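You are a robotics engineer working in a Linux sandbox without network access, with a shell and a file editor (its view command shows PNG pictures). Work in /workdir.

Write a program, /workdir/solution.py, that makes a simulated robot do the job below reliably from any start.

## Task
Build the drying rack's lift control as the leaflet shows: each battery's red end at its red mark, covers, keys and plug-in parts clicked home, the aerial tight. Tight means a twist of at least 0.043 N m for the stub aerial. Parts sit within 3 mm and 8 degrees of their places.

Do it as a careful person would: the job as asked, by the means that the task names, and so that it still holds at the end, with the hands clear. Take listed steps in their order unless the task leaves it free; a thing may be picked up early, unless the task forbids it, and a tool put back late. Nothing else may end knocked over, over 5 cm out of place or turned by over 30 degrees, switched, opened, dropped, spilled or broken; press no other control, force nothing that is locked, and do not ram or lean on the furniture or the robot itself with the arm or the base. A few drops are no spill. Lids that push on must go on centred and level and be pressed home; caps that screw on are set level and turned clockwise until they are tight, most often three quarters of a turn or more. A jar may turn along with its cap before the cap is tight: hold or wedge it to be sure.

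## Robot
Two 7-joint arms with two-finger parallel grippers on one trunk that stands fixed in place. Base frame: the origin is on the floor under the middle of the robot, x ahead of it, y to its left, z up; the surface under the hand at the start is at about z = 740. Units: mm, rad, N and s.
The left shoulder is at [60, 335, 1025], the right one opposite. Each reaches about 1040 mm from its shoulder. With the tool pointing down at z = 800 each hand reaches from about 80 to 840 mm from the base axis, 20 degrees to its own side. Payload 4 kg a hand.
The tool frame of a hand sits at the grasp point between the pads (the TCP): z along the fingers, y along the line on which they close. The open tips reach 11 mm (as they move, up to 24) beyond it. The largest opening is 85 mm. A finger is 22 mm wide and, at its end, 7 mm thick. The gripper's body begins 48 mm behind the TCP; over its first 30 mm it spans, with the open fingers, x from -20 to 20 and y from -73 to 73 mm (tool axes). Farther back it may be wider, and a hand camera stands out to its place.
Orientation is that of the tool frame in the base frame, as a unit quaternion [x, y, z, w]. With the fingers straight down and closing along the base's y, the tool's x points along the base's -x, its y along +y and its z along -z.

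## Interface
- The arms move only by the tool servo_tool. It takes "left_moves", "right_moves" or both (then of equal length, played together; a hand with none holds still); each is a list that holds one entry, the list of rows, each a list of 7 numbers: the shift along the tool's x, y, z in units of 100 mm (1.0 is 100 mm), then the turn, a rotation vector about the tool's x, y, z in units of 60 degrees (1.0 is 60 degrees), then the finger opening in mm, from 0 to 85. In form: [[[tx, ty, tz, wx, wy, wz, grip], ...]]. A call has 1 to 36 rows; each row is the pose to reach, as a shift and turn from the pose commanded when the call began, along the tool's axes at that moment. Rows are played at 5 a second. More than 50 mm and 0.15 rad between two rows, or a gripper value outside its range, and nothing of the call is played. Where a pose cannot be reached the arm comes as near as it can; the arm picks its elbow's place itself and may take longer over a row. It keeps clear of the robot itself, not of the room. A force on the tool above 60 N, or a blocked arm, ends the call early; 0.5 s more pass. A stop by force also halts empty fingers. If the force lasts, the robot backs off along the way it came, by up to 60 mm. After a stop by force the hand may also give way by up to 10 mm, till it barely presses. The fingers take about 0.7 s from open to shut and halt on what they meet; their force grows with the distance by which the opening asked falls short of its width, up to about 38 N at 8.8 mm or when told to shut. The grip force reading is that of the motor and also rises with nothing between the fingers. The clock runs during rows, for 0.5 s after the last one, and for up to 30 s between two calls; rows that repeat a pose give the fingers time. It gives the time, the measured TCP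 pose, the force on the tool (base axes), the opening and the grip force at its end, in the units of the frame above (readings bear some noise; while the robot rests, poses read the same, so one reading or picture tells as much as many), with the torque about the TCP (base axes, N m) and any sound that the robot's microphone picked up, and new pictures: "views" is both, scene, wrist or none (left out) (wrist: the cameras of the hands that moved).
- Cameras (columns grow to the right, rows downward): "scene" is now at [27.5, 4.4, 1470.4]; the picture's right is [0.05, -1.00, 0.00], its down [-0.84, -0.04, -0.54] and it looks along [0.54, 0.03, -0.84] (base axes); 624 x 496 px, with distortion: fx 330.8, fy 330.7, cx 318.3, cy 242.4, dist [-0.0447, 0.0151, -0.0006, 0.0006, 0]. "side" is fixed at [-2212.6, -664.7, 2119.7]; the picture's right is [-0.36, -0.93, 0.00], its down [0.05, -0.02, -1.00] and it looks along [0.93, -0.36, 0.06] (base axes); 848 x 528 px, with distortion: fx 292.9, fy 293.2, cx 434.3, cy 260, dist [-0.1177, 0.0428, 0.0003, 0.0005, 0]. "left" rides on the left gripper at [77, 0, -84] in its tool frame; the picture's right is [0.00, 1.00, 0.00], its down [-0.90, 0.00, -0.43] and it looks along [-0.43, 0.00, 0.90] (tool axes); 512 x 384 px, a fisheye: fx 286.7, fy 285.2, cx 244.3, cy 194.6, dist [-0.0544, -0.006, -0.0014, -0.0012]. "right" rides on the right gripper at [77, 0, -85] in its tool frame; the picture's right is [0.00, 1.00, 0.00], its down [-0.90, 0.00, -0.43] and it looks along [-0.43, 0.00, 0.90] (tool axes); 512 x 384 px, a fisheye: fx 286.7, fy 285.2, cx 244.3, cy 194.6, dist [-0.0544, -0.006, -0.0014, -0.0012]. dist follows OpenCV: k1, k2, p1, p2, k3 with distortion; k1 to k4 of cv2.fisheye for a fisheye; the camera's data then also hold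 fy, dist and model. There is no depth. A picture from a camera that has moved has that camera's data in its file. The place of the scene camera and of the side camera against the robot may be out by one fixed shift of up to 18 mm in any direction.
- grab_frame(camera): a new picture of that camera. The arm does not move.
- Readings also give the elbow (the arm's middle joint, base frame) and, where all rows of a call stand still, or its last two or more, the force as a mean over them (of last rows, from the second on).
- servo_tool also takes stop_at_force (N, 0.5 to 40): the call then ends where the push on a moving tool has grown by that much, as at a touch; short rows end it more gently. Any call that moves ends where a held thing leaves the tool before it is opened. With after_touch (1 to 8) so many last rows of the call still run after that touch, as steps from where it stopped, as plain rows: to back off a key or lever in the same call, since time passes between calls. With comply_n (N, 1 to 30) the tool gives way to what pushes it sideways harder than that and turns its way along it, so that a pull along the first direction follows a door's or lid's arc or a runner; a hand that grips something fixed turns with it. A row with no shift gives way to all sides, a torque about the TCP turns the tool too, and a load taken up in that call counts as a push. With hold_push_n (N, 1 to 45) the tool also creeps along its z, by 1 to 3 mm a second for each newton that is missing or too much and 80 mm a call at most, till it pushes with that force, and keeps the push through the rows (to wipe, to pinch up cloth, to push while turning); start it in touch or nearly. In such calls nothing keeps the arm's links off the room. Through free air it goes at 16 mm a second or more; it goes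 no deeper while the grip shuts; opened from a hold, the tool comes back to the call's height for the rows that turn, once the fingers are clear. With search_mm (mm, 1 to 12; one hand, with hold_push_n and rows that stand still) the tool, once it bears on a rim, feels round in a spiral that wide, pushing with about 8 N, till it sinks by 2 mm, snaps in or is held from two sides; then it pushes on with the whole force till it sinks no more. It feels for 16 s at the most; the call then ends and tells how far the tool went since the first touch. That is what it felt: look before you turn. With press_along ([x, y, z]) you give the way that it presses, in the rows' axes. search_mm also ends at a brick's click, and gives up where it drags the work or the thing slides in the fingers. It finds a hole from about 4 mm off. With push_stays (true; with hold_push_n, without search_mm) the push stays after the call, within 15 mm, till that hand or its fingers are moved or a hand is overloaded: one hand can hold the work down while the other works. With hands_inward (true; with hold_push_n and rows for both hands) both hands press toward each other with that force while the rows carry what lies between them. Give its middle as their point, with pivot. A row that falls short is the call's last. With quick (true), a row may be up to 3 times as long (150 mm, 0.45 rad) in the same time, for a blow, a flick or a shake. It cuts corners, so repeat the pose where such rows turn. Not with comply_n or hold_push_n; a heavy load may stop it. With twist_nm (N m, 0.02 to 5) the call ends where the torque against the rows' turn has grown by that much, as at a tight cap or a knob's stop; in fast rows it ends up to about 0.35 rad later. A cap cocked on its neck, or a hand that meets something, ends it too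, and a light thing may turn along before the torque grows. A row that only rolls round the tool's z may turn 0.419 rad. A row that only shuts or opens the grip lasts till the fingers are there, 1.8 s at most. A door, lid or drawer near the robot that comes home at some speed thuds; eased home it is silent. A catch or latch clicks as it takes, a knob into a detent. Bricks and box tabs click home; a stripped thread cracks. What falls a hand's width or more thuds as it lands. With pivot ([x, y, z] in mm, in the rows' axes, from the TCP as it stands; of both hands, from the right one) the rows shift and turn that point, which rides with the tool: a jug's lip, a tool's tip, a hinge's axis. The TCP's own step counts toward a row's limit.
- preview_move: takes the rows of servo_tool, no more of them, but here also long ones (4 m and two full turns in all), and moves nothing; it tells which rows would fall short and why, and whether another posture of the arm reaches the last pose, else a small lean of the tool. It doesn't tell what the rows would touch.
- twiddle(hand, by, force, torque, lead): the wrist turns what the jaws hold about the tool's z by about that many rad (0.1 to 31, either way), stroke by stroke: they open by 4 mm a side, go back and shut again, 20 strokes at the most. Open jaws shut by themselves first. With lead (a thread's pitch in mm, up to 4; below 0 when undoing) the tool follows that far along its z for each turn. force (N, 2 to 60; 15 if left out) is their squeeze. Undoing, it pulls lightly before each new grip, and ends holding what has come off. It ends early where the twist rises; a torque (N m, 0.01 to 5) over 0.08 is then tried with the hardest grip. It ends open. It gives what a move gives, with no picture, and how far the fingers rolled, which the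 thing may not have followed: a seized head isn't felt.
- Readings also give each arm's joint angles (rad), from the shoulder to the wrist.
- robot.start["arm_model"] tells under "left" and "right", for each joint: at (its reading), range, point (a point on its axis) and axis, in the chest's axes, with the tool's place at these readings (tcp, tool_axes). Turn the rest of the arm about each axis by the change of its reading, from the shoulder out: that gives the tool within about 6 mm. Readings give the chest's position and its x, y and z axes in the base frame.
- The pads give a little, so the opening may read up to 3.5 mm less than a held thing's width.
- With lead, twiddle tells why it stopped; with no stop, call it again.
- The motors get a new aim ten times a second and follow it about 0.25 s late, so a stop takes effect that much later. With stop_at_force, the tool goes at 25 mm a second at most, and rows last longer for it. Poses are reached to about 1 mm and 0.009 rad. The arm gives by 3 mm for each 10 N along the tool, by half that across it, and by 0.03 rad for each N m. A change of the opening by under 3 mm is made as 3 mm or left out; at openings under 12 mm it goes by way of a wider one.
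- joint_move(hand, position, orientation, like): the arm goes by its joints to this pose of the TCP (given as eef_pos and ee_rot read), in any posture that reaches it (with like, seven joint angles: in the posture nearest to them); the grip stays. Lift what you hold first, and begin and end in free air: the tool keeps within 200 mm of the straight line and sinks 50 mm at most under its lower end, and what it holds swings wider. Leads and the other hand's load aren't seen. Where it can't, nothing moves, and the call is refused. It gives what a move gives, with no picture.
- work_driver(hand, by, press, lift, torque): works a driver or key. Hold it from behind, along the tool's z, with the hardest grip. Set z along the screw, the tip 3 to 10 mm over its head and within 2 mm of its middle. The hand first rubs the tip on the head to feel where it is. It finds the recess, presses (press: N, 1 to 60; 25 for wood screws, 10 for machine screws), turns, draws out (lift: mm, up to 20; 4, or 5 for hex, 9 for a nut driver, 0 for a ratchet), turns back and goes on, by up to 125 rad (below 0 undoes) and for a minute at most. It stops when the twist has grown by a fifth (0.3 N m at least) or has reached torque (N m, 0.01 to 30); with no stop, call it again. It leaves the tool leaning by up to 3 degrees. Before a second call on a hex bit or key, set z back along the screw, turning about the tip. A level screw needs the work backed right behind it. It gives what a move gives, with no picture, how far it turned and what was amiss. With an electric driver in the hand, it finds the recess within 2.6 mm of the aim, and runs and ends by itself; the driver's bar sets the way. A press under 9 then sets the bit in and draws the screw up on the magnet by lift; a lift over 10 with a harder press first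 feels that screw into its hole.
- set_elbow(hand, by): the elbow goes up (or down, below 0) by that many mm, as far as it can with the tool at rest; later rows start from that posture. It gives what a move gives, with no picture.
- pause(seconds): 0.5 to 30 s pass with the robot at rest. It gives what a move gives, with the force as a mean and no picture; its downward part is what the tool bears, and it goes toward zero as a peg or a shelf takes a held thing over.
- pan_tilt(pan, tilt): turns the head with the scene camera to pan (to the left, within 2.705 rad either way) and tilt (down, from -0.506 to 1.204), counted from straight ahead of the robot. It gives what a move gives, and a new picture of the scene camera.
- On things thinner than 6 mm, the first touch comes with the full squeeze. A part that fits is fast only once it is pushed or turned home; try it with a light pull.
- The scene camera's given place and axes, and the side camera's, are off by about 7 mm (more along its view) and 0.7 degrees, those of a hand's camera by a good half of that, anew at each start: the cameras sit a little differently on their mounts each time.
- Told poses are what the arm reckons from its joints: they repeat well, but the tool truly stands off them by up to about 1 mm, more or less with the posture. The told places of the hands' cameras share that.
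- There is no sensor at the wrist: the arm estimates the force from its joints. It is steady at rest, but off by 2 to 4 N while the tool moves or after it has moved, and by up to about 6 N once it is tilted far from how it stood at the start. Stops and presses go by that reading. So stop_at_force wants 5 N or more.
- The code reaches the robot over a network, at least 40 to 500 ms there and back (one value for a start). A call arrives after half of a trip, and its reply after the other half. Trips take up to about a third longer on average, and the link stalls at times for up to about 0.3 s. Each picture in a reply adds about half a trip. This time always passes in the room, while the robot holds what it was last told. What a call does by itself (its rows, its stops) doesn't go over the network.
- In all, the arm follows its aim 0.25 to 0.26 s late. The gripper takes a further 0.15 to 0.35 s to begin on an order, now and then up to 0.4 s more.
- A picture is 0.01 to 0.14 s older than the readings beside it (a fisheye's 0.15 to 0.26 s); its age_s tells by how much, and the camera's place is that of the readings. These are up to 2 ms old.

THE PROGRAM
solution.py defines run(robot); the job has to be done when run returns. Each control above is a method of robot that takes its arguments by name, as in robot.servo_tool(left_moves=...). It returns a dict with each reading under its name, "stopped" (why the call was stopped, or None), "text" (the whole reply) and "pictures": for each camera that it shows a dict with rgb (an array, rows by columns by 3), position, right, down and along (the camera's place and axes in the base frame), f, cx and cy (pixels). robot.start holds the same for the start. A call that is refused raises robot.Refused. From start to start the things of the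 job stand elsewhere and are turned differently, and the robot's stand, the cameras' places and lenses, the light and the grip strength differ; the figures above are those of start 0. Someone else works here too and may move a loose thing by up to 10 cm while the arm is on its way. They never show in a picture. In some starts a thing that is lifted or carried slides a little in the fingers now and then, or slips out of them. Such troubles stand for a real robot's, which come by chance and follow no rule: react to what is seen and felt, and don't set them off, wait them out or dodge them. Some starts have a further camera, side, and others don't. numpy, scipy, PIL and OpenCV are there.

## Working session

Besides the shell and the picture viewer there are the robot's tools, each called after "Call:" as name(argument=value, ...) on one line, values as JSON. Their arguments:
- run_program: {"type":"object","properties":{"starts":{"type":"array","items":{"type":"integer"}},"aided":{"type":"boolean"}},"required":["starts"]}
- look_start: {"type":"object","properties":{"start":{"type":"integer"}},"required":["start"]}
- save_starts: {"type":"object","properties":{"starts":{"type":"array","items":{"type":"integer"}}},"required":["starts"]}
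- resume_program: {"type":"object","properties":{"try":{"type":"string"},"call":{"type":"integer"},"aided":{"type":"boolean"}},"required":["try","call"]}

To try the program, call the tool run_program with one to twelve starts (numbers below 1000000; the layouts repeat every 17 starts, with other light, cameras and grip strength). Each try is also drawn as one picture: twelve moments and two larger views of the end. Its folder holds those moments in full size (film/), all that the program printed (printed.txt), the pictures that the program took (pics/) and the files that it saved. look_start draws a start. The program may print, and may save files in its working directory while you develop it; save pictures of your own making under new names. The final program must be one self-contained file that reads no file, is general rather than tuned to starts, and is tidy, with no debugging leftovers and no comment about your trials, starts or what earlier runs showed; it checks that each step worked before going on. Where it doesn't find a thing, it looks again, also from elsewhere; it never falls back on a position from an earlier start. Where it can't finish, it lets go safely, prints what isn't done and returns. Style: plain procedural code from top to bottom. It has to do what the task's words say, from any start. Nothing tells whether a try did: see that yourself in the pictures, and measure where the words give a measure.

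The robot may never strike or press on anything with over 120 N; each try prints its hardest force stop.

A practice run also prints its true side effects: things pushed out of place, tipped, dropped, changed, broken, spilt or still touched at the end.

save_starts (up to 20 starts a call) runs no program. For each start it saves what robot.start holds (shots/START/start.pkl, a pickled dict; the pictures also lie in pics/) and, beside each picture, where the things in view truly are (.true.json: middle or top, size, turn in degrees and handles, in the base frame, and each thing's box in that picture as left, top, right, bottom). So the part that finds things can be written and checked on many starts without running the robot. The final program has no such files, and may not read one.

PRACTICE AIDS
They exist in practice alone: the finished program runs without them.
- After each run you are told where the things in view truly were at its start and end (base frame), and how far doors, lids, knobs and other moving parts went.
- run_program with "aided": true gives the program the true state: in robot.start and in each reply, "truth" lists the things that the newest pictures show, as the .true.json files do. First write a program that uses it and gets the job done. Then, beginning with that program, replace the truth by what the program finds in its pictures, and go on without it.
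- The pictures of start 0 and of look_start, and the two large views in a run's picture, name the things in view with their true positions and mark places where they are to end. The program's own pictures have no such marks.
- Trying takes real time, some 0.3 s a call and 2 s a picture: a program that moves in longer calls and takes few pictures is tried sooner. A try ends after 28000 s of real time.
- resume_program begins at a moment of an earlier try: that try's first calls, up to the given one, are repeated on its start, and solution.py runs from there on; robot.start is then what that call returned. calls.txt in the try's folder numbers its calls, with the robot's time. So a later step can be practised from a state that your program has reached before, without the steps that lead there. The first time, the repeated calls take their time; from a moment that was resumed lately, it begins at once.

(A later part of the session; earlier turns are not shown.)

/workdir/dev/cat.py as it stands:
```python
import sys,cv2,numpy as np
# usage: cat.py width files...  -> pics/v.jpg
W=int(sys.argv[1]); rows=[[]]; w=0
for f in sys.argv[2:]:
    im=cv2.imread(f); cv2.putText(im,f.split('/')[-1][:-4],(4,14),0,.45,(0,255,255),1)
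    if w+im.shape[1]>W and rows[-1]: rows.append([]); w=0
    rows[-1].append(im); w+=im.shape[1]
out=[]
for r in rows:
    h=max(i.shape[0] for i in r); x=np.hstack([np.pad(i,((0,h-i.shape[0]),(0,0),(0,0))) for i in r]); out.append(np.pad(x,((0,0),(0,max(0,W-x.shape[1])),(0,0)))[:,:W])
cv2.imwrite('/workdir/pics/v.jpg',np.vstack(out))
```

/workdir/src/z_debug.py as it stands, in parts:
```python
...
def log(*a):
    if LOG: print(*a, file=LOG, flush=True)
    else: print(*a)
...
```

Call:
run_program(starts=[112,114,115,116,117,118,119,120,121,122,123,129], aided=true)

```text
start 112: the program ran to its end; ended at 2104 s after 827 calls; force stops 0; side effects: none; picture: runs/049_start112/film.png
truly, at the start (base frame, mm): control back shell middle [627.0, 145.0, 748.0], turned -43.0 degrees; battery middle [459.0, 279.0, 750.0], turned -52.0 degrees; battery middle [463.0, 344.0, 747.0], turned 172.0 degrees; circuit board middle [411.0, 196.0, 761.0], turned 134.0 degrees; radio module middle [374.0, 135.0, 745.0], turned -88.0 degrees; buzzer middle [546.0, 246.0, 745.0], turned -121.0 degrees; control face plate middle [532.0, -4.0, 749.0], turned -40.0 degrees; battery cover middle [714.0, 5.0, 749.0], turned 67.0 degrees; dimmer wheel middle [707.0, -134.0, 747.0], turned -152.0 degrees; stub aerial middle [616.0, -118.0, 748.0], turned -153.0 degrees; green key cap middle [609.0, 52.0, 748.0], turned 160.0 degrees; blue key cap middle [670.0, -193.0, 748.0], turned -59.0 degrees; yellow key cap middle [526.0, 109.0, 748.0], turned 88.0 degrees; control leaflet middle [710.0, 243.0, 887.0], turned -44.0 degrees; battery rest middle [495.0, 270.0, 743.0], turned -48.0 degrees; board rest middle [414.0, 216.0, 744.0], turned -45.0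 degrees
truly, at the end (base frame, mm): control back shell middle [627.0, 145.0, 748.0], turned -43.0 degrees; battery middle [459.0, 279.0, 750.0], turned -52.0 degrees; battery middle [463.0, 344.0, 747.0], turned 172.0 degrees; circuit board middle [411.0, 196.0, 761.0], turned 134.0 degrees; radio module middle [374.0, 135.0, 745.0], turned -88.0 degrees; buzzer middle [546.0, 246.0, 745.0], turned -121.0 degrees; control face plate middle [508.0, 17.0, 749.0], turned -40.0 degrees; battery cover middle [714.0, 5.0, 749.0], turned 67.0 degrees; stub aerial middle [616.0, -118.0, 748.0], turned -153.0 degrees; green key cap middle [609.0, 52.0, 748.0], turned 160.0 degrees; yellow key cap middle [526.0, 109.0, 748.0], turned 88.0 degrees; board rest middle [414.0, 216.0, 744.0], turned -45.0 degrees; battery rest middle [495.0, 270.0, 743.0], turned -48.0 degrees; control leaflet middle [710.0, 243.0, 887.0], turned -44.0 degrees
Trying again, as the battery is not where it was.
Trying again, as the fingers missed the battery.
Trying again, as the fingers missed the battery.
Trying again, as the battery is not where it was.
Trying again, as the fingers missed the battery.
Trying again, as the fingers missed the battery.
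Trying again, as the battery is not where it was.
Trying again, as the battery is not where it was.
Trying again, as the fingers missed the battery.
Trying again, as the battery is not where it was.
Trying again, as the battery is not where it was.
Trying again, as the fingers missed the battery.
Stopped, as twelve attempts have failed.  Not built in: battery, battery, board, buzzer, radio, cover, plate, aerial, wheel, green, yellow, red, blue.
calls 827 clock 2103.8 cpu 323

start 114: the program ran to its end; ended at 1567 s after 696 calls; force stops 0; side effects: none; picture: runs/049_start114/film.png
truly, at the start (base frame, mm): control back shell middle [672.0, 44.0, 748.0], turned -39.0 degrees; battery middle [530.0, 245.0, 747.0], turned -130.0 degrees; battery middle [641.0, 202.0, 747.0], turned 110.0 degrees; circuit board middle [428.0, 102.0, 760.0], turned 91.0 degrees; radio module middle [712.0, 113.0, 745.0], turned -140.0 degrees; buzzer middle [559.0, 295.0, 745.0], turned 160.0 degrees; control face plate middle [538.0, 7.0, 749.0], turned 180.0 degrees; battery cover middle [782.0, -87.0, 749.0], turned -35.0 degrees; dimmer wheel middle [739.0, -191.0, 747.0], turned 19.0 degrees; stub aerial middle [696.0, -131.0, 748.0], turned 148.0 degrees; green key cap middle [618.0, -71.0, 748.0], turned -146.0 degrees; red key cap middle [671.0, -180.0, 748.0], turned -104.0 degrees; blue key cap middle [741.0, -267.0, 748.0], turned 85.0 degrees; yellow key cap middle [656.0, -96.0, 748.0], turned -58.0 degrees; battery rest middle [573.0, 187.0, 743.0], turned -47.0 degrees; board rest middle [451.0, 138.0, 744.0], turned -45.0 degrees
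truly, at the end (base frame, mm): control back shell middle [680.0, 46.0, 748.0], turned -42.0 degrees; circuit board middle [706.0, 24.0, 763.0], turned -42.0 degrees; control face plate middle [706.0, 23.0, 759.0], turned -42.0 degrees; battery cover middle [631.0, 90.0, 759.0], turned -41.0 degrees; dimmer wheel middle [749.0, 2.0, 776.0], turned -41.0 degrees; stub aerial middle [684.0, 60.0, 792.0], turned -6.0 degrees; green key cap middle [671.0, 39.0, 769.0], turned -132.0 degrees; red key cap middle [689.0, 23.0, 769.0], turned -42.0 degrees; blue key cap middle [707.0, 7.0, 769.0], turned -42.0 degrees; yellow key cap middle [725.0, -9.0, 769.0], turned -132.0 degrees; board rest middle [449.0, 138.0, 744.0], turned -45.0 degrees; battery rest middle [573.0, 187.0, 743.0], turned -47.0 degrees
Trying again, as the battery is not where it was.
The lift control is built.
calls 696 clock 1567.0 cpu 123

start 115: the program ran to its end; ended at 1729 s after 743 calls; force stops 0; side effects: none; picture: runs/049_start115/film.png
truly, at the start (base frame, mm): control back shell middle [562.0, 95.0, 748.0], turned -45.0 degrees; battery middle [382.0, 262.0, 747.0], turned -19.0 degrees; battery middle [490.0, 228.0, 747.0], turned -31.0 degrees; circuit board middle [374.0, 67.0, 758.0], turned -60.0 degrees; radio module middle [324.0, 119.0, 745.0], turned -47.0 degrees; buzzer middle [544.0, 211.0, 745.0], turned -136.0 degrees; control face plate middle [510.0, -55.0, 749.0], turned -50.0 degrees; battery cover middle [683.0, -11.0, 749.0], turned -134.0 degrees; dimmer wheel middle [630.0, -51.0, 747.0], turned -33.0 degrees; stub aerial middle [640.0, -124.0, 748.0], turned -148.0 degrees; green key cap middle [706.0, -252.0, 748.0],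 turned 29.0 degrees; red key cap middle [645.0, -258.0, 748.0], turned -141.0 degrees; blue key cap middle [850.0, -33.0, 748.0], turned -131.0 degrees; yellow key cap middle [544.0, 24.0, 748.0], turned -138.0 degrees; control leaflet middle [678.0, 211.0, 887.0], turned -45.0 degrees; battery rest middle [444.0, 260.0, 743.0], turned -44.0 degrees
truly, at the end (base frame, mm): control back shell middle [565.0, 93.0, 748.0], turned -47.0 degrees; circuit board middle [589.0, 67.0, 763.0], turned -47.0 degrees; control face plate middle [589.0, 68.0, 759.0], turned -47.0 degrees; battery cover middle [521.0, 141.0, 759.0], turned -47.0 degrees; dimmer wheel middle [631.0, 41.0, 776.0], turned 34.0 degrees; green key cap middle [556.0, 85.0, 769.0], turned 43.0 degrees; red key cap middle [573.0, 68.0, 769.0], turned -137.0 degrees; blue key cap middle [589.0, 50.0, 769.0], turned -137.0 degrees; yellow key cap middle [606.0, 33.0, 769.0], turned -47.0 degrees; battery rest middle [444.0, 260.0, 743.0], turned -44.0 degrees; board rest middle [378.0, 180.0, 744.0], turned -45.0 degrees; control leaflet middle [678.0, 211.0, 887.0], turned -45.0 degrees
Trying again, as the battery is not where it was.
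The lift control is built.
calls 743 clock 1728.8 cpu 132

start 116: the program ran to its end; ended at 2213 s after 869 calls; force stops 0; side effects: none; picture: runs/049_start116/film.png
truly, at the start (base frame, mm): control back shell middle [562.0, 25.0, 748.0], turned -45.0 degrees; battery middle [383.0, 210.0, 747.0], turned 61.0 degrees; battery middle [471.0, 210.0, 750.0], turned 140.0 degrees; circuit board middle [371.0, 72.0, 762.0], turned -64.0 degrees; radio module middle [349.0, 51.0, 745.0], turned 8.0 degrees; buzzer middle [337.0, 7.0, 745.0], turned -52.0 degrees; control face plate middle [507.0, -78.0, 749.0], turned 90.0 degrees; battery cover middle [728.0, -74.0, 749.0], turned -73.0 degrees; dimmer wheel middle [644.0, -156.0, 747.0], turned 95.0 degrees; stub aerial middle [596.0, -195.0, 748.0], turned -142.0 degrees; green key cap middle [667.0, -194.0, 748.0], turned -45.0 degrees; red key cap middle [367.0, -26.0, 748.0], turned 129.0 degrees; blue key cap middle [442.0, 145.0, 748.0], turned -93.0 degrees; yellow key cap middle [650.0, 39.0, 748.0], turned 81.0 degrees; board rest middle [378.0, 110.0, 744.0], turned -45.0 degrees; large gear middle [732.0, -265.0, 744.0], turned -45.0 degrees
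truly, at the end (base frame, mm): control back shell middle [566.0, 23.0, 748.0], turned -46.0 degrees; circuit board middle [590.0, -3.0, 763.0], turned -46.0 degrees; control face plate middle [590.0, -2.0, 759.0], turned -46.0 degrees; battery cover middle [520.0, 70.0, 759.0], turned -46.0 degrees; dimmer wheel middle [632.0, -28.0, 776.0], turned 82.0 degrees; stub aerial middle [571.0, 34.0, 792.0], turned -61.0 degrees; green key cap middle [557.0, 15.0, 769.0], turned 44.0 degrees; red key cap middle [573.0, -2.0, 769.0], turned -136.0 degrees; blue key cap middle [590.0, -20.0, 769.0], turned 134.0 degrees; yellow key cap middle [607.0, -37.0, 769.0], turned -136.0 degrees; battery rest middle [467.0, 248.0, 743.0], turned -55.0 degrees; board rest middle [374.0, 107.0, 744.0], turned -45.0 degrees; large gear middle [732.0, -265.0, 744.0], turned -45.0 degrees; control leaflet middle [708.0, 119.0, 887.0], turned -44.0 degrees; guide roller middle [757.0, -368.0, 753.0], turned -45.0 degrees
Trying again, as the battery is not where it was.
Trying again, as the battery slipped out.
Trying again, as the radio is not to be seen.
Trying again, as the green slipped out.
The lift control is built.
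calls 869 clock 2213.3 cpu 193

start 117: the program ran to its end; ended at 1926 s after 840 calls; force stops 0; side effects: none; picture: runs/049_start117/film.png
truly, at the start (base frame, mm): control back shell middle [662.0, 51.0, 748.0], turned 144.0 degrees; battery middle [476.0, 198.0, 751.0], turned -43.0 degrees; battery middle [561.0, 308.0, 747.0], turned -60.0 degrees; circuit board middle [422.0, 108.0, 761.0], turned 140.0 degrees; radio module middle [379.0, 57.0, 745.0], turned 167.0 degrees; buzzer middle [547.0, 148.0, 745.0], turned -160.0 degrees; control face plate middle [564.0, -114.0, 749.0], turned -45.0 degrees; battery cover middle [754.0, -101.0, 749.0], turned -45.0 degrees; dimmer wheel middle [764.0, -180.0, 747.0], turned 139.0 degrees; stub aerial middle [645.0, -53.0, 748.0], turned 108.0 degrees; green key cap middle [691.0, -198.0, 748.0], turned -180.0 degrees; red key cap middle [711.0, -290.0, 748.0], turned -173.0 degrees; blue key cap middle [589.0, -22.0, 748.0], turned -105.0 degrees; yellow key cap middle [705.0, -135.0, 748.0], turned -132.0 degrees; battery rest middle [491.0, 214.0, 743.0], turned -43.0 degrees; board rest middle [445.0, 111.0, 744.0], turned -50.0 degrees
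truly, at the end (base frame, mm): control back shell middle [668.0, 52.0, 748.0], turned 143.0 degrees; circuit board middle [640.0, 73.0, 763.0], turned 142.0 degrees; control face plate middle [640.0, 73.0, 759.0], turned 143.0 degrees; battery cover middle [719.0, 12.0, 759.0], turned -38.0 degrees; dimmer wheel middle [595.0, 92.0, 776.0], turned -108.0 degrees; stub aerial middle [664.0, 39.0, 792.0], turned -112.0 degrees; green key cap middle [675.0, 60.0, 769.0], turned -128.0 degrees; red key cap middle [656.0, 75.0, 769.0], turned -37.0 degrees; blue key cap middle [637.0, 90.0, 769.0], turned -127.0 degrees; yellow key cap middle [618.0, 104.0, 769.0], turned -38.0 degrees; battery rest middle [491.0, 213.0, 743.0], turned -43.0 degrees; board rest middle [446.0, 111.0, 744.0], turned -50.0 degrees
Trying again, as the battery is not where it was.
Trying again, as the cover is not where it was.
The lift control is built.
calls 840 clock 1926.0 cpu 143

start 118: the program ran to its end; ended at 1804 s after 782 calls; force stops 0; side effects: none; picture: runs/049_start118/film.png
truly, at the start (base frame, mm): control back shell middle [584.0, 54.0, 748.0], turned -47.0 degrees; battery middle [504.0, 172.0, 747.0], turned 41.0 degrees; battery middle [479.0, 258.0, 751.0], turned -50.0 degrees; circuit board middle [379.0, 74.0, 753.0], turned 76.0 degrees; radio module middle [546.0, 208.0, 745.0], turned -63.0 degrees; buzzer middle [315.0, 146.0, 745.0], turned 10.0 degrees; control face plate middle [516.0, -59.0, 749.0], turned -42.0 degrees; battery cover middle [763.0, -70.0, 749.0], turned -34.0 degrees; dimmer wheel middle [733.0, -323.0, 747.0], turned -8.0 degrees; stub aerial middle [681.0, -37.0, 748.0], turned -173.0 degrees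; green key cap middle [633.0, -165.0, 748.0], turned 130.0 degrees; red key cap middle [611.0, 119.0, 748.0], turned -139.0 degrees; blue key cap middle [575.0, -34.0, 748.0], turned 127.0 degrees; yellow key cap middle [575.0, -145.0, 748.0], turned -95.0 degrees; control leaflet middle [717.0, 171.0, 887.0], turned -46.0 degrees; battery rest middle [462.0, 243.0, 743.0], turned -50.0 degrees
truly, at the end (base frame, mm): control back shell middle [589.0, 58.0, 748.0], turned -49.0 degrees; circuit board middle [612.0, 31.0, 763.0], turned -49.0 degrees; radio module middle [616.0, 45.0, 758.0], turned -49.0 degrees; control face plate middle [611.0, 31.0, 759.0], turned -49.0 degrees; battery cover middle [546.0, 107.0, 759.0], turned -49.0 degrees; dimmer wheel middle [652.0, 3.0, 776.0], turned -60.0 degrees; stub aerial middle [595.0, 69.0, 792.0], turned 133.0 degrees; green key cap middle [579.0, 50.0, 769.0], turned -139.0 degrees; red key cap middle [595.0, 32.0, 769.0], turned -139.0 degrees; blue key cap middle [611.0, 14.0, 769.0], turned 131.0 degrees; yellow key cap middle [626.0, -4.0, 769.0], turned 41.0 degrees; battery rest middle [462.0, 243.0, 743.0], turned -50.0 degrees; board rest middle [414.0, 145.0, 744.0], turned -45.0 degrees; control leaflet middle [717.0, 171.0, 887.0], turned -46.0 degrees
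Trying again, as the battery is not where it was.
Trying again, as the battery is not where it was.
The lift control is built.
calls 782 clock 1804.2 cpu 140

start 119: the program ran to its end; ended at 1799 s after 812 calls; force stops 0; side effects: none; picture: runs/049_start119/film.png
truly, at the start (base frame, mm): control back shell middle [583.0, 55.0, 748.0], turned -52.0 degrees; battery middle [371.0, 180.0, 747.0], turned 112.0 degrees; battery middle [501.0, 151.0, 747.0], turned 48.0 degrees; circuit board middle [327.0, 49.0, 753.0], turned -59.0 degrees; radio module middle [442.0, -130.0, 745.0], turned -6.0 degrees; buzzer middle [385.0, -53.0, 745.0], turned 7.0 degrees; control face plate middle [486.0, -63.0, 749.0], turned -39.0 degrees; battery cover middle [743.0, -134.0, 749.0], turned 75.0 degrees; dimmer wheel middle [598.0, -154.0, 747.0], turned 104.0 degrees; stub aerial middle [642.0, -104.0, 748.0], turned 97.0 degrees; green key cap middle [455.0, 63.0, 748.0], turned 70.0 degrees; red key cap middle [715.0, -35.0, 748.0], turned 31.0 degrees; blue key cap middle [541.0, -172.0, 748.0], turned -97.0 degrees; yellow key cap middle [564.0, -251.0, 748.0], turned -38.0 degrees; control leaflet middle [678.0, 140.0, 887.0], turned -45.0 degrees; battery rest middle [444.0, 189.0, 743.0], turned -45.0 degrees
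truly, at the end (base frame, mm): control back shell middle [586.0, 56.0, 748.0], turned -52.0 degrees; control face plate middle [607.0, 28.0, 759.0], turned -52.0 degrees; battery cover middle [546.0, 108.0, 759.0], turned 128.0 degrees; dimmer wheel middle [646.0, -1.0, 776.0], turned -127.0 degrees; stub aerial middle [593.0, 68.0, 792.0], turned -142.0 degrees; green key cap middle [576.0, 50.0, 769.0], turned -52.0 degrees; red key cap middle [591.0, 31.0, 769.0], turned 128.0 degrees; blue key cap middle [606.0, 12.0, 769.0], turned 128.0 degrees; yellow key cap middle [620.0, -7.0, 769.0], turned -53.0 degrees; battery rest middle [444.0, 189.0, 743.0], turned -45.0 degrees; board rest middle [378.0, 109.0, 744.0], turned -44.0 degrees; control leaflet middle [678.0, 140.0, 887.0], turned -45.0 degrees; large gear middle [732.0, -265.0, 744.0], turned -45.0 degrees; guide roller middle [757.0, -368.0, 753.0], turned -45.0 degrees
Trying again, as the battery is not where it was.
Trying again, as the fingers missed the blue.
The lift control is built.
calls 812 clock 1799.4 cpu 134

start 120: the program ran to its end; ended at 2012 s after 807 calls; force stops 0; side effects: none; picture: runs/049_start120/film.png
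truly, at the start (base frame, mm): control back shell middle [527.0, 60.0, 748.0], turned -45.0 degrees; battery middle [337.0, 222.0, 747.0], turned 38.0 degrees; battery middle [470.0, 192.0, 747.0], turned -147.0 degrees; circuit board middle [281.0, 107.0, 753.0], turned -151.0 degrees; radio module middle [476.0, -4.0, 745.0], turned -79.0 degrees; buzzer middle [432.0, 160.0, 745.0], turned -48.0 degrees; control face plate middle [527.0, -127.0, 749.0], turned -56.0 degrees; battery cover middle [667.0, -123.0, 749.0], turned -36.0 degrees; dimmer wheel middle [601.0, 77.0, 747.0], turned -34.0 degrees; stub aerial middle [650.0, -19.0, 748.0], turned 46.0 degrees; green key cap middle [407.0, 61.0, 748.0], turned -160.0 degrees; red key cap middle [694.0, -47.0, 748.0], turned 167.0 degrees; blue key cap middle [799.0, -67.0, 748.0], turned 127.0 degrees; yellow key cap middle [612.0, -240.0, 748.0], turned 3.0 degrees; control leaflet middle [642.0, 176.0, 887.0], turned -45.0 degrees; battery rest middle [408.0, 225.0, 743.0], turned -45.0 degrees
truly, at the end (base frame, mm): control back shell middle [531.0, 62.0, 748.0], turned -47.0 degrees; circuit board middle [555.0, 37.0, 763.0], turned -46.0 degrees; control face plate middle [554.0, 37.0, 759.0], turned -46.0 degrees; battery cover middle [486.0, 109.0, 759.0], turned -46.0 degrees; dimmer wheel middle [596.0, 11.0, 776.0], turned -47.0 degrees; stub aerial middle [536.0, 74.0, 792.0], turned 134.0 degrees; green key cap middle [521.0, 55.0, 769.0], turned 43.0 degrees; red key cap middle [538.0, 37.0, 769.0], turned 44.0 degrees; blue key cap middle [555.0, 20.0, 769.0], turned 133.0 degrees; yellow key cap middle [571.0, 3.0, 769.0], turned 44.0 degrees; battery rest middle [408.0, 225.0, 743.0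], turned -45.0 degrees; board rest middle [343.0, 145.0, 744.0], turned -45.0 degrees; control leaflet middle [642.0, 176.0, 887.0], turned -45.0 degrees; large gear middle [697.0, -230.0, 744.0], turned -45.0 degrees; guide roller middle [721.0, -332.0, 753.0], turned -45.0 degrees
Trying again, as the battery is not where it was.
The lift control is built.
calls 807 clock 2011.9 cpu 130

start 121: the program ran to its end; ended at 3010 s after 1224 calls; force stops 0; side effects: none; picture: runs/049_start121/film.png
truly, at the start (base frame, mm): control back shell middle [535.0, -33.0, 748.0], turned -47.0 degrees; battery middle [381.0, 192.0, 747.0], turned 88.0 degrees; battery middle [513.0, 86.0, 747.0], turned -31.0 degrees; circuit board middle [365.0, -42.0, 753.0], turned -118.0 degrees; radio module middle [226.0, 34.0, 745.0], turned -9.0 degrees; buzzer middle [289.0, 120.0, 745.0], turned -54.0 degrees; control face plate middle [459.0, -147.0, 749.0], turned 170.0 degrees; battery cover middle [700.0, -112.0, 749.0], turned -49.0 degrees; dimmer wheel middle [624.0, -332.0, 747.0], turned -146.0 degrees; stub aerial middle [677.0, -185.0, 748.0], turned 107.0 degrees; green key cap middle [616.0, -6.0, 748.0], turned 53.0 degrees; blue key cap middle [460.0, 84.0, 748.0], turned -130.0 degrees; yellow key cap middle [618.0, -197.0, 748.0], turned -9.0 degrees; control leaflet middle [618.0, 131.0, 887.0], turned -45.0 degrees; large gear middle [697.0, -301.0, 744.0], turned -45.0 degrees; battery rest middle [408.0, 154.0, 743.0], turned -45.0 degrees
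truly, at the end (base frame, mm): control back shell middle [538.0, -30.0, 748.0], turned -64.0 degrees; circuit board middle [553.0, -62.0, 763.0], turned -64.0 degrees; radio module middle [561.0, -50.0, 758.0], turned -64.0 degrees; buzzer middle [574.0, -76.0, 758.0], turned 17.0 degrees; control face plate middle [553.0, -62.0, 759.0], turned -64.0 degrees; battery cover middle [509.0, 28.0, 759.0], turned 116.0 degrees; dimmer wheel middle [546.0, -21.0, 775.0], turned -5.0 degrees; stub aerial middle [677.0, -185.0, 748.0], turned 107.0 degrees; green key cap middle [616.0, -6.0, 748.0], turned 53.0 degrees; red key cap middle [838.0, -79.0, 748.0], turned -158.0 degrees; blue key cap middle [460.0, 84.0, 748.0], turned -130.0 degrees; yellow key cap middle [618.0, -197.0, 748.0], turned -9.0 degrees; battery rest middle [408.0, 154.0, 743.0], turned -45.0 degrees; board rest middle [343.0, 74.0, 744.0], turned -45.0 degrees; control leaflet middle [618.0, 131.0, 887.0], turned -45.0 degrees; large gear middle [697.0, -301.0, 744.0], turned -45.0 degrees
Trying again, as the battery is not where it was.
Trying again, as the wheel is not to be seen.
Trying again, as the wheel is not to be seen.
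Trying again, as the wheel is not to be seen.
Trying again, as the wheel is not to be seen.
Trying again, as the wheel is not where it was.
Trying again, as the wheel is not where it was.
Trying again, as the fingers missed the wheel.
Trying again, as the wheel is not where it was.
Trying again, as the fingers missed the wheel.
Trying again, as the wheel is not where it was.
Trying again, as the wheel is not where it was.
Trying again, as the wheel is not where it was.
Stopped, as twelve attempts have failed.  Not built in: wheel, green, yellow, red, blue.
calls 1224 clock 3010.2 cpu 451

start 122: the program ran to its end; ended at 1939 s after 675 calls; force stops 0; side effects: none; picture: runs/049_start122/film.png
truly, at the start (base frame, mm): control back shell middle [515.0, 20.0, 748.0], turned -90.0 degrees; battery middle [513.0, 227.0, 751.0], turned -101.0 degrees; battery middle [570.0, 246.0, 751.0], turned -143.0 degrees; circuit board middle [377.0, 228.0, 758.0], turned 52.0 degrees; radio module middle [439.0, 86.0, 745.0], turned -160.0 degrees; buzzer middle [364.0, 173.0, 745.0], turned 93.0 degrees; control face plate middle [376.0, -86.0, 749.0], turned -67.0 degrees; battery cover middle [548.0, -156.0, 749.0], turned 95.0 degrees; dimmer wheel middle [445.0, 135.0, 747.0], turned -156.0 degrees; stub aerial middle [499.0, -234.0, 748.0], turned -27.0 degrees; green key cap middle [573.0, -84.0, 748.0], turned 169.0 degrees; red key cap middle [456.0, -107.0, 748.0], turned -64.0 degrees; blue key cap middle [584.0, 165.0, 748.0], turned -105.0 degrees; yellow key cap middle [353.0, -216.0, 748.0], turned -63.0 degrees; cable drum middle [535.0, -305.0, 757.0], turned -90.0 degrees; battery rest middle [535.0, 223.0, 743.0], turned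 -101.0 degrees
truly, at the end (base frame, mm): control back shell middle [517.0, 19.0, 748.0], turned -90.0 degrees; circuit board middle [517.0, -16.0, 763.0], turned -90.0 degrees; control face plate middle [517.0, -16.0, 759.0], turned -90.0 degrees; battery cover middle [517.0, 84.0, 759.0], turned 90.0 degrees; dimmer wheel middle [529.0, -63.0, 776.0], turned 122.0 degrees; green key cap middle [505.0, 20.0, 769.0], turned 180.0 degrees; red key cap middle [505.0, -4.0, 769.0], turned -1.0 degrees; blue key cap middle [505.0, -28.0, 769.0], turned -91.0 degrees; yellow key cap middle [505.0, -52.0, 769.0], turned 180.0 degrees; guide roller middle [375.0, -395.0, 753.0], turned -90.0 degrees; large gear middle [430.0, -305.0, 744.0], turned -90.0 degrees; thrust bush middle [450.0, -390.0, 744.0], turned -90.0 degrees; board rest middle [445.0, 210.0, 744.0], turned -90.0 degrees; cable drum middle [535.0, -305.0, 757.0], turned -90.0 degrees; pinion shaft middle [540.0, -390.0, 781.0], turned -90.0 degrees; winch bridge middle [385.0, -530.0, 744.0], turned -90.0 degrees
Trying again, as the battery is not where it was.
Trying again, as the buzzer is not to be seen.
The lift control is built.
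calls 675 clock 1938.5 cpu 147

start 123: the program ran to its end; ended at 2132 s after 941 calls; force stops 0; side effects: none; picture: runs/049_start123/film.png
truly, at the start (base frame, mm): control back shell middle [616.0, 8.0, 748.0], turned -46.0 degrees; battery middle [523.0, 158.0, 751.0], turned -37.0 degrees; battery middle [550.0, 193.0, 751.0], turned -37.0 degrees; circuit board middle [418.0, 55.0, 760.0], turned -115.0 degrees; radio module middle [344.0, 109.0, 745.0], turned 22.0 degrees; buzzer middle [470.0, 198.0, 745.0], turned 57.0 degrees; control face plate middle [555.0, -97.0, 749.0], turned 119.0 degrees; battery cover middle [795.0, -163.0, 749.0], turned -156.0 degrees; dimmer wheel middle [694.0, -109.0, 747.0], turned -55.0 degrees; stub aerial middle [667.0, -180.0, 748.0], turned -80.0 degrees; green key cap middle [720.0, -218.0, 748.0], turned -113.0 degrees; red key cap middle [464.0, -22.0, 748.0], turned -122.0 degrees; blue key cap middle [503.0, -161.0, 748.0], turned 4.0 degrees; yellow key cap middle [667.0, -322.0, 748.0], turned 60.0 degrees; board rest middle [414.0, 74.0, 744.0], turned -45.0 degrees; battery rest middle [537.0, 175.0, 743.0], turned -37.0 degrees
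truly, at the end (base frame, mm): control back shell middle [620.0, 8.0, 748.0], turned -50.0 degrees; control face plate middle [642.0, -19.0, 759.0], turned -50.0 degrees; battery cover middle [578.0, 58.0, 759.0], turned -50.0 degrees; dimmer wheel middle [682.0, -47.0, 776.0], turned -144.0 degrees; stub aerial middle [626.0, 19.0, 792.0], turned -61.0 degrees; green key cap middle [611.0, 1.0, 769.0], turned 40.0 degrees; red key cap middle [626.0, -18.0, 769.0], turned 130.0 degrees; blue key cap middle [641.0, -36.0, 769.0], turned 130.0 degrees; yellow key cap middle [657.0, -54.0, 769.0], turned 40.0 degrees; battery rest middle [536.0, 174.0, 743.0], turned -37.0 degrees; board rest middle [411.0, 76.0, 744.0], turned -44.0 degrees; large gear middle [767.0, -301.0, 744.0], turned -45.0 degrees
Trying again, as the battery is not where it was.
Trying again, as the fingers missed the battery.
Trying again, as the fingers missed the battery.
Trying again, as the fingers missed the battery.
The lift control is built.
calls 941 clock 2131.9 cpu 210

start 129: the program ran to its end; ended at 1718 s after 752 calls; force stops 0; side effects: none; picture: runs/049_start129/film.png
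truly, at the start (base frame, mm): control back shell middle [627.0, 145.0, 748.0], turned -43.0 degrees; battery middle [459.0, 279.0, 750.0], turned -52.0 degrees; battery middle [463.0, 344.0, 747.0], turned 172.0 degrees; circuit board middle [411.0, 196.0, 761.0], turned 134.0 degrees; radio module middle [374.0, 135.0, 745.0], turned -88.0 degrees; buzzer middle [546.0, 246.0, 745.0], turned -121.0 degrees; control face plate middle [532.0, -4.0, 749.0], turned -40.0 degrees; battery cover middle [714.0, 5.0, 749.0], turned 67.0 degrees; dimmer wheel middle [707.0, -134.0, 747.0], turned -152.0 degrees; stub aerial middle [616.0, -118.0, 748.0], turned -153.0 degrees; green key cap middle [609.0, 52.0, 748.0], turned 160.0 degrees; red key cap middle [807.0, -14.0, 748.0], turned 74.0 degrees; blue key cap middle [670.0, -193.0, 748.0], turned -59.0 degrees; yellow key cap middle [526.0, 109.0, 748.0], turned 88.0 degrees; control leaflet middle [710.0, 243.0, 887.0], turned -44.0 degrees; battery rest middle [495.0, 270.0, 743.0], turned -48.0 degrees
truly, at the end (base frame, mm): control back shell middle [628.0, 141.0, 748.0], turned -45.0 degrees; circuit board middle [654.0, 116.0, 763.0], turned -44.0 degrees; control face plate middle [653.0, 117.0, 759.0], turned -44.0 degrees; battery cover middle [582.0, 187.0, 759.0], turned 136.0 degrees; dimmer wheel middle [696.0, 92.0, 776.0], turned -66.0 degrees; stub aerial middle [634.0, 153.0, 792.0], turned 101.0 degrees; green key cap middle [620.0, 133.0, 769.0], turned 136.0 degrees; red key cap middle [637.0, 116.0, 769.0], turned 46.0 degrees; blue key cap middle [654.0, 100.0, 769.0], turned -44.0 degrees; yellow key cap middle [671.0, 83.0, 769.0], turned -134.0 degrees; board rest middle [414.0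, 216.0, 744.0], turned -45.0 degrees; battery rest middle [495.0, 270.0, 743.0], turned -48.0 degrees; control leaflet middle [710.0, 243.0, 887.0], turned -44.0 degrees
Trying again, as the battery is not where it was.
The lift control is built.
calls 752 clock 1717.8 cpu 120
```

```bash
cd /workdir; for f in runs/049_*/log.txt; do echo -n "$f: "; grep -A3 "thumb b" $f | grep "relocate" | awk '{printf "%s %s | ", $2, $3}'; echo; done; grep -v "^  #\|travel" runs/049_start112/log.txt | head -48 | cut -c1-170; echo; grep -v "^  #\|travel" runs/049_start121/log.txt | grep "aerial\|wheel\|fingers" | head -24 | cut -c1-170
```

```text
runs/049_start112/log.txt: 
runs/049_start114/log.txt: battery 0.04 | battery 0.83 | battery 0.61 | board 0.46 | 
runs/049_start115/log.txt: battery 0.04 | battery 0.78 | battery 0.64 | board 0.46 | 
runs/049_start116/log.txt: battery 0.01 | battery 0.64 | battery 0.62 | board 0.41 | 
runs/049_start117/log.txt: battery 0.01 | battery 0.51 | battery 0.54 | board 0.41 | 
runs/049_start118/log.txt: battery 0.06 | battery 0.65 | battery 0.67 | board 0.44 | 
runs/049_start119/log.txt: battery 0.05 | battery 0.30 | battery 0.60 | board 0.44 | 
runs/049_start120/log.txt: battery 0.05 | battery 0.65 | battery 0.40 | board 0.45 | 
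runs/049_start121/log.txt: battery 0.02 | battery 0.66 | battery 0.45 | board 0.30 | 
runs/049_start122/log.txt: battery 0.02 | battery 0.59 | battery 0.46 | board 0.34 | 
runs/049_start123/log.txt: battery 0.03 | battery 0.78 | battery 0.54 | board 0.46 | 
runs/049_start129/log.txt: battery 0.02 | battery 0.67 | battery 0.43 | board 0.37 | 
  locate shell 0.39 [626.72 144.12 740.04   0.01   0.02 -43.07]
  locate plate 0.43 [530.9   -3.6  740.05  -0.    -0.   -40.17]
  locate cover 0.55 [714.54   4.23 740.09   0.    -0.    66.95]
table right 756.1691428134092
  fingers left [ 0.38 -1.61  3.33] 0.70130336 [np.float32(0.5), np.float32(0.6), np.float32(0.7)]
  fingers right [ 5.67 -2.62 10.22] 0.54295987 [np.float32(0.3), np.float32(0.4), np.float32(0.5)]
  locate shell 0.36 [627.89 144.75 756.11  -0.    -0.   -42.61]
  locate plate 0.30 [532.99  -2.77 756.11   0.    -0.   -40.  ]
  locate cover 0.37 [714.44   5.29 756.2    0.     0.    67.23]
  locate board 0.27 [410.86 195.48 760.08   0.02  -0.15 133.87]
  locate battery 0.45 [ 464.49  344.59  763.1  -123.4     8.08  123.4 ]
  locate battery 0.44 [458.93 279.96 765.97  34.75  77.01 -44.76]
  locate aerial 0.11 [ 639.46 -125.8   767.79 -122.26   28.17  104.42]
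  locate wheel 0.19 [ 707.04 -131.47  756.16   -0.     -0.    -29.69]
  locate green 0.34 [599.15  55.52 764.08  14.26  89.18 -14.26]
  locate yellow 0.36 [526.85  98.41 764.07 -67.93  70.14  67.93]
  locate red 0.13 [803.92 -13.69 756.16  -0.    -0.   -18.04]
  locate blue 0.15 [ 672.08 -201.38  764.06  -80.22   61.49   80.22]
  locate radio 0.29 [376.91 134.65 756.16   0.    -0.    91.05]
  locate buzzer 0.29 [546.42 247.11 756.15   0.    -0.   -44.05]
STEP battery 51
  inspect battery 0.27 shift [ 0.76 -0.33  0.01] turn [ 14.55 -18.41   3.37] z 9.8 ERR [ 0.7  0.6 16. ] tilt 7
battery left True 11.7 [457.73 282.09 787.74] lean 8 call 71
  relocate battery 0.36 shift [-3.44  4.51 -0.  ] turn [ 0.    0.   -1.58] z 9.8 ERR [-2.8  5.1 16. ] tilt 7
TROUBLE the battery is not where it was
  locate shell 0.31 [627.77 144.16 756.06  -0.    -0.01 -43.12]
  locate plate 0.33 [509.    16.98 756.16   0.    -0.   -39.87]
  locate cover 0.35 [715.65   4.43 756.19  -0.     0.    67.28]
  locate board 0.27 [411.49 195.84 759.89   0.08  -1.33 133.82]
  locate battery 0.47 [ 465.36  345.17  763.1  -123.23    8.42  123.23]
  locate battery 0.30 [458.58 280.91 763.12  40.56  83.21 -40.56]
  locate aerial 0.12 [ 639.38 -119.29  767.79 -129.39   15.92  110.51]
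  locate wheel 0.26 [ 705.45 -132.29  756.17   -0.      0.    -45.48]
  locate green 0.32 [600.37  54.98 764.08  15.11  89.08 -15.11]
  locate yellow 0.37 [526.75  98.18 764.06 -65.4   71.68  65.4 ]
  locate red 0.13 [805.24 -24.34 764.07 -67.55  70.37  67.55]
  locate blue 0.33 [ 676.17 -202.26  764.08  -91.58   51.56   91.58]
  locate radio 0.30 [376.51 134.56 756.15   0.     0.    91.42]
  locate buzzer 0.28 [547.34 246.45 756.15  -0.    -0.   -43.91]
  inspect battery 0.27 shift [ 1.03 -1.07  2.76] turn [-8.21 -2.48  0.19] z 9.7 ERR [ 0.6  0.8 15.9] tilt 7
battery left True 7.8 [457.71 282.23 787.65] lean 8 call 139
  relocate battery 0.49 shift [-0.17  1.01 -0.  ] turn [-0.   -0.   -0.93] z 9.7 ERR [ 0.4  1.9 15.9] tilt 7
TROUBLE the fingers missed the battery
  locate shell 0.35 [628.06 144.6  756.    -0.01  -0.01 -42.61]
  locate plate 0.33 [509.53  17.33 756.13  -0.    -0.   -39.89]
  locate cover 0.36 [714.2    5.22 756.2    0.     0.    67.03]
  locate board 0.18 [411.33 195.93 756.18   0.    -0.   133.1 ]
  locate battery 0.38 [ 464.6   344.85  763.09 -123.16    8.55  123.16]

  fingers left [-0.22  0.56 -0.24] 0.8805658 [np.float32(0.6), np.float32(0.8), np.float32(0.9)]
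  fingers right [-0.93  0.1  -0.45] 0.873045 [np.float32(0.6), np.float32(0.7), np.float32(0.9)]
  locate aerial 0.28 [ 697.63 -196.27  751.62 -120.28   31.2   102.73]
  locate wheel 0.40 [ 623.92 -331.86  740.01   -0.      0.    -46.68]
  locate aerial 0.22 [ 624.25 -332.12  740.      0.     -0.    -42.86]
  locate wheel 0.19 [1041.32 -453.56  749.96   49.3    79.86  -49.3 ]
STEP aerial 396
  inspect aerial 0.08 shift [ 0.14 -0.05 -0.01] turn [-0.    0.   -0.07] z -0.0 ERR [ -52.6 -147.2   16.3] tilt 99
aerial right True 2.3 [ 624.39 -332.17  767.29] lean 0 call 400
  relocate aerial 0.10 shift [-0.23  0.5   0.  ] turn [-0.   -0.    1.99] z -0.0 ERR [ -52.8 -146.7   16.3] tilt 99
  hold aerial 0.18 shift [1.08 0.02 0.01] turn [-0.06 -0.23  0.01] z -0.0 ERR [ -51.8 -147.1   16.3] tilt 99
  hold aerial 0.34 shift [-0.56 -0.21  0.7 ] turn [ 0.09 -2.26  0.02] z 56.7 ERR [-133.2  163.6   73. ] tilt 99
  engage aerial [0. 0.] [ 0.   -0.09 -1.  ] 0
STEP wheel 426
TROUBLE the wheel is not to be seen
  locate wheel 0.08 [ 691.94 -193.11  740.      0.      0.    -45.67]
TROUBLE the wheel is not to be seen
  locate wheel 0.27 [ 916.87 -611.98  749.96   36.     84.68  -36.  ]
TROUBLE the wheel is not to be seen
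  locate wheel 0.23 [ 916.65 -612.56  749.96   35.82   84.73  -35.82]
TROUBLE the wheel is not to be seen
  locate wheel 0.63 [ 953.12 -653.72  755.09  -28.56  100.72    5.44]
  on shell wheel 0.23 [ 533.87  -62.22  773.57 -106.83   65.72   70.56] ERR [-13.9 -34.2  -4.1] tilt 0
  inspect wheel 0.00 shift [  1.87  -1.7  -20.93] turn [ 7.45 22.9  82.52] z 10.0 ERR [-12.1 -35.9 -25. ] tilt 0
```

```bash
cd /workdir; grep -h "^table" runs/03[3-9]*/log.txt runs/04*/log.txt | awk '{printf "%.1f ", $3-740}'; echo; python3 - <<'EOF'
import glob,re,collections,numpy as np
G=collections.defaultdict(list);B=collections.defaultdict(list)
for f in sorted(glob.glob('runs/0[34]*/log.txt')):
    n=int(f.split('/')[1][:3])
    if n<36: continue
    for l in open(f):
        m=re.match(r'  inspect (\w+) ([\d.]+) .* z (\S+) ERR \[(.*)\] tilt',l)
        if m:
            e=np.linalg.norm([float(x) for x in m[4].split()]); k=m[1] if m[1] not in('green','red','blue','yellow') else 'key'
            (G if e<3.5 else B)[k].append((float(m[2]),round(e),f.split('/')[1].replace('_start','s')))
for k in G:
    g=sorted(G[k]); b=sorted(B[k],reverse=True)
    print(k,len(g),'good:',[(x[0],x[2]) for x in g[:5]],'med',np.median([x[0] for x in g])); print('      bad',len(b),b[:6])
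EOF
ls runs/049_start114/*relocate_battery.jpg; grep -A1 -B12 -m1 "TROUBLE" runs/049_start114/log.txt | cut -c1-150
```

```text
-0.2 -0.4 -0.0 -0.6 -0.5 -0.3 -0.4 -0.1 0.1 -0.3 -0.2 -0.5 0.1 0.4 -0.5 -0.4 -0.4 -0.2 -0.4 -0.3 -0.8 -0.3 -0.3 -0.1 -0.1 -0.6 -0.1 -0.3 -0.0 0.9 -0.8 -0.1 -0.3 -0.8 -0.3 -0.5 -0.6 -0.3 -0.8 -0.4 -0.5 -0.1 -0.8 -0.2 -0.6 -0.4 -0.4 -0.0 -0.7 -0.8 -0.5 -0.1 16.2 -0.4 -0.3 -0.5 -0.4 -0.1 -0.3 -0.1 -0.2 -0.1 -0.4 -0.2 
battery 216 good: [(0.18, '038s53'), (0.18, '038s56'), (0.22, '038s60'), (0.23, '038s51'), (0.24, '049s116')] med 0.49
      bad 24 [(0.29, 14, '049s112'), (0.28, 16, '049s112'), (0.27, 16, '049s112'), (0.27, 16, '049s112'), (0.27, 16, '049s112'), (0.27, 4, '040s82')]
board 179 good: [(0.26, '042s89'), (0.26, '042s89'), (0.27, '044s89'), (0.27, '042s89'), (0.28, '042s89')] med 0.42
      bad 0 []
buzzer 152 good: [(0.21, '038s51'), (0.21, '038s51'), (0.24, '038s51'), (0.25, '040s91'), (0.26, '040s91')] med 0.6
      bad 9 [(0.64, 40, '047s92'), (0.39, 66, '047s89'), (0.35, 78, '047s89'), (0.29, 8, '047s89'), (0.27, 8, '047s89'), (0.24, 82, '038s51')]
radio 89 good: [(0.27, '036s44'), (0.28, '036s44'), (0.34, '038s52'), (0.35, '037s63'), (0.35, '047s84')] med 0.54
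      bad 0 []
cover 55 good: [(0.41, '049s122'), (0.42, '047s88'), (0.52, '036s38'), (0.64, '049s121'), (0.67, '049s120')] med 0.86
      bad 1 [(0.22, 67, '049s117')]
plate 58 good: [(0.37, '036s44'), (0.53, '037s63'), (0.58, '037s62'), (0.58, '049s114'), (0.6, '038s56')] med 0.7
      bad 0 []
aerial 155 good: [(0.13, '036s44'), (0.16, '038s51'), (0.16, '036s44'), (0.17, '049s122'), (0.17, '049s122')] med 0.27
      bad 2 [(0.08, 157, '049s121'), (0.07, 239, '038s51')]
wheel 75 good: [(0.12, '038s52'), (0.21, '049s120'), (0.22, '047s84'), (0.28, '040s86'), (0.31, '040s76')] med 0.49
      bad 14 [(0.25, 67, '039s84'), (0.12, 77, '049s121'), (0.12, 59, '049s121'), (0.12, 56, '049s121'), (0.11, 76, '049s121'), (0.1, 80, '049s121')]
key 482 good: [(0.16, '049s122'), (0.2, '037s58'), (0.21, '037s54'), (0.22, '047s84'), (0.25, '039s84')] med 0.63
      bad 3 [(0.43, 4, '047s92'), (0.33, 4, '036s44'), (0.33, 4, '036s44')]
runs/049_start114/076_relocate_battery.jpg
runs/049_start114/099_relocate_battery.jpg
runs/049_start114/163_relocate_battery.jpg
runs/049_start114/187_relocate_battery.jpg
runs/049_start114/207_relocate_battery.jpg
  press battery [ 0.45  0.01 -0.35] 0
  #92 servo l 4  [625.1, 104.6, 778.3] F [-0.1, -0.4, -0.6] g 18.4 el [371, 231, 1291] q [ 0.3  0.9  0.2  1.5 -0.9  0.7 -2. ]
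  #93 servo l 6  [624.3, 104.7, 817.6] F [0.5, -0.4, -1.5] g 18.8 el [352, 230, 1311] q [ 0.3  0.8  0.3  1.5 -0.9  0.8 -2.1]
  #94 grab_frame {'camera': 'left'}
  follow shell 0.57 shift [-0.63  1.65 -0.04] turn [ 0.   -0.   -0.71] z 0.0 ERR [ 0.1 -0.4  0.5] tilt 0
  #95 servo l 4  [624.4, 104.7, 817.7] F [0.6, -0.5, -1.6] g 0.0 el [352, 230, 1311] q [ 0.3  0.8  0.3  1.5 -0.9  0.8 -2.1]
  #96 servo l 3  [630.3, 98.6, 799.6] F [0.0, 1.1, 0.1] g 0.0 el [362, 226, 1298] q [ 0.3  0.9  0.3  1.5 -0.9  0.8 -2.1]
  #97 servo l 19 {'stop_at_force': 25} [630.1, 99.6, 788.2] F [-1.2, 0.8, 3.0] g 0.0 el [367, 226, 1293] q [ 0.3  0.9  0.2  1.5 -0.9  0.7 -2. ] stoppe
  thumb battery 25 [0.42 0.94 0.48] 0
  #98 servo l 5  [628.8, 99.2, 821.9] F [-0.4, 0.0, -1.4] g 0.0 el [351, 226, 1310] q [ 0.4  0.8  0.3  1.5 -0.8  0.8 -2.1]
  #99 grab_frame {'camera': 'left'}
  relocate battery 0.04 shift [0.6  0.28 0.  ] turn [ 0.    0.   -0.13] z 15.0 ERR [-0.8  0.3  0. ] tilt 160
TROUBLE the battery is not where it was
  #100 servo l 4  [629.5, 98.7, 869.9] F [-1.5, 0.1, -0.9] g 0.0 el [330, 227, 1331] q [ 0.4  0.8  0.3  1.5 -0.8  0.9 -2.2]
```

```bash
cd /workdir; python3 dev/cat.py 1200 $(ls runs/049_start114/*relocate_battery.jpg | head -5) $(ls runs/049_start115/*relocate_battery.jpg | sed -n 2p) runs/049_start121/400_inspect_aerial.jpg
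```

```text
(no output)
```

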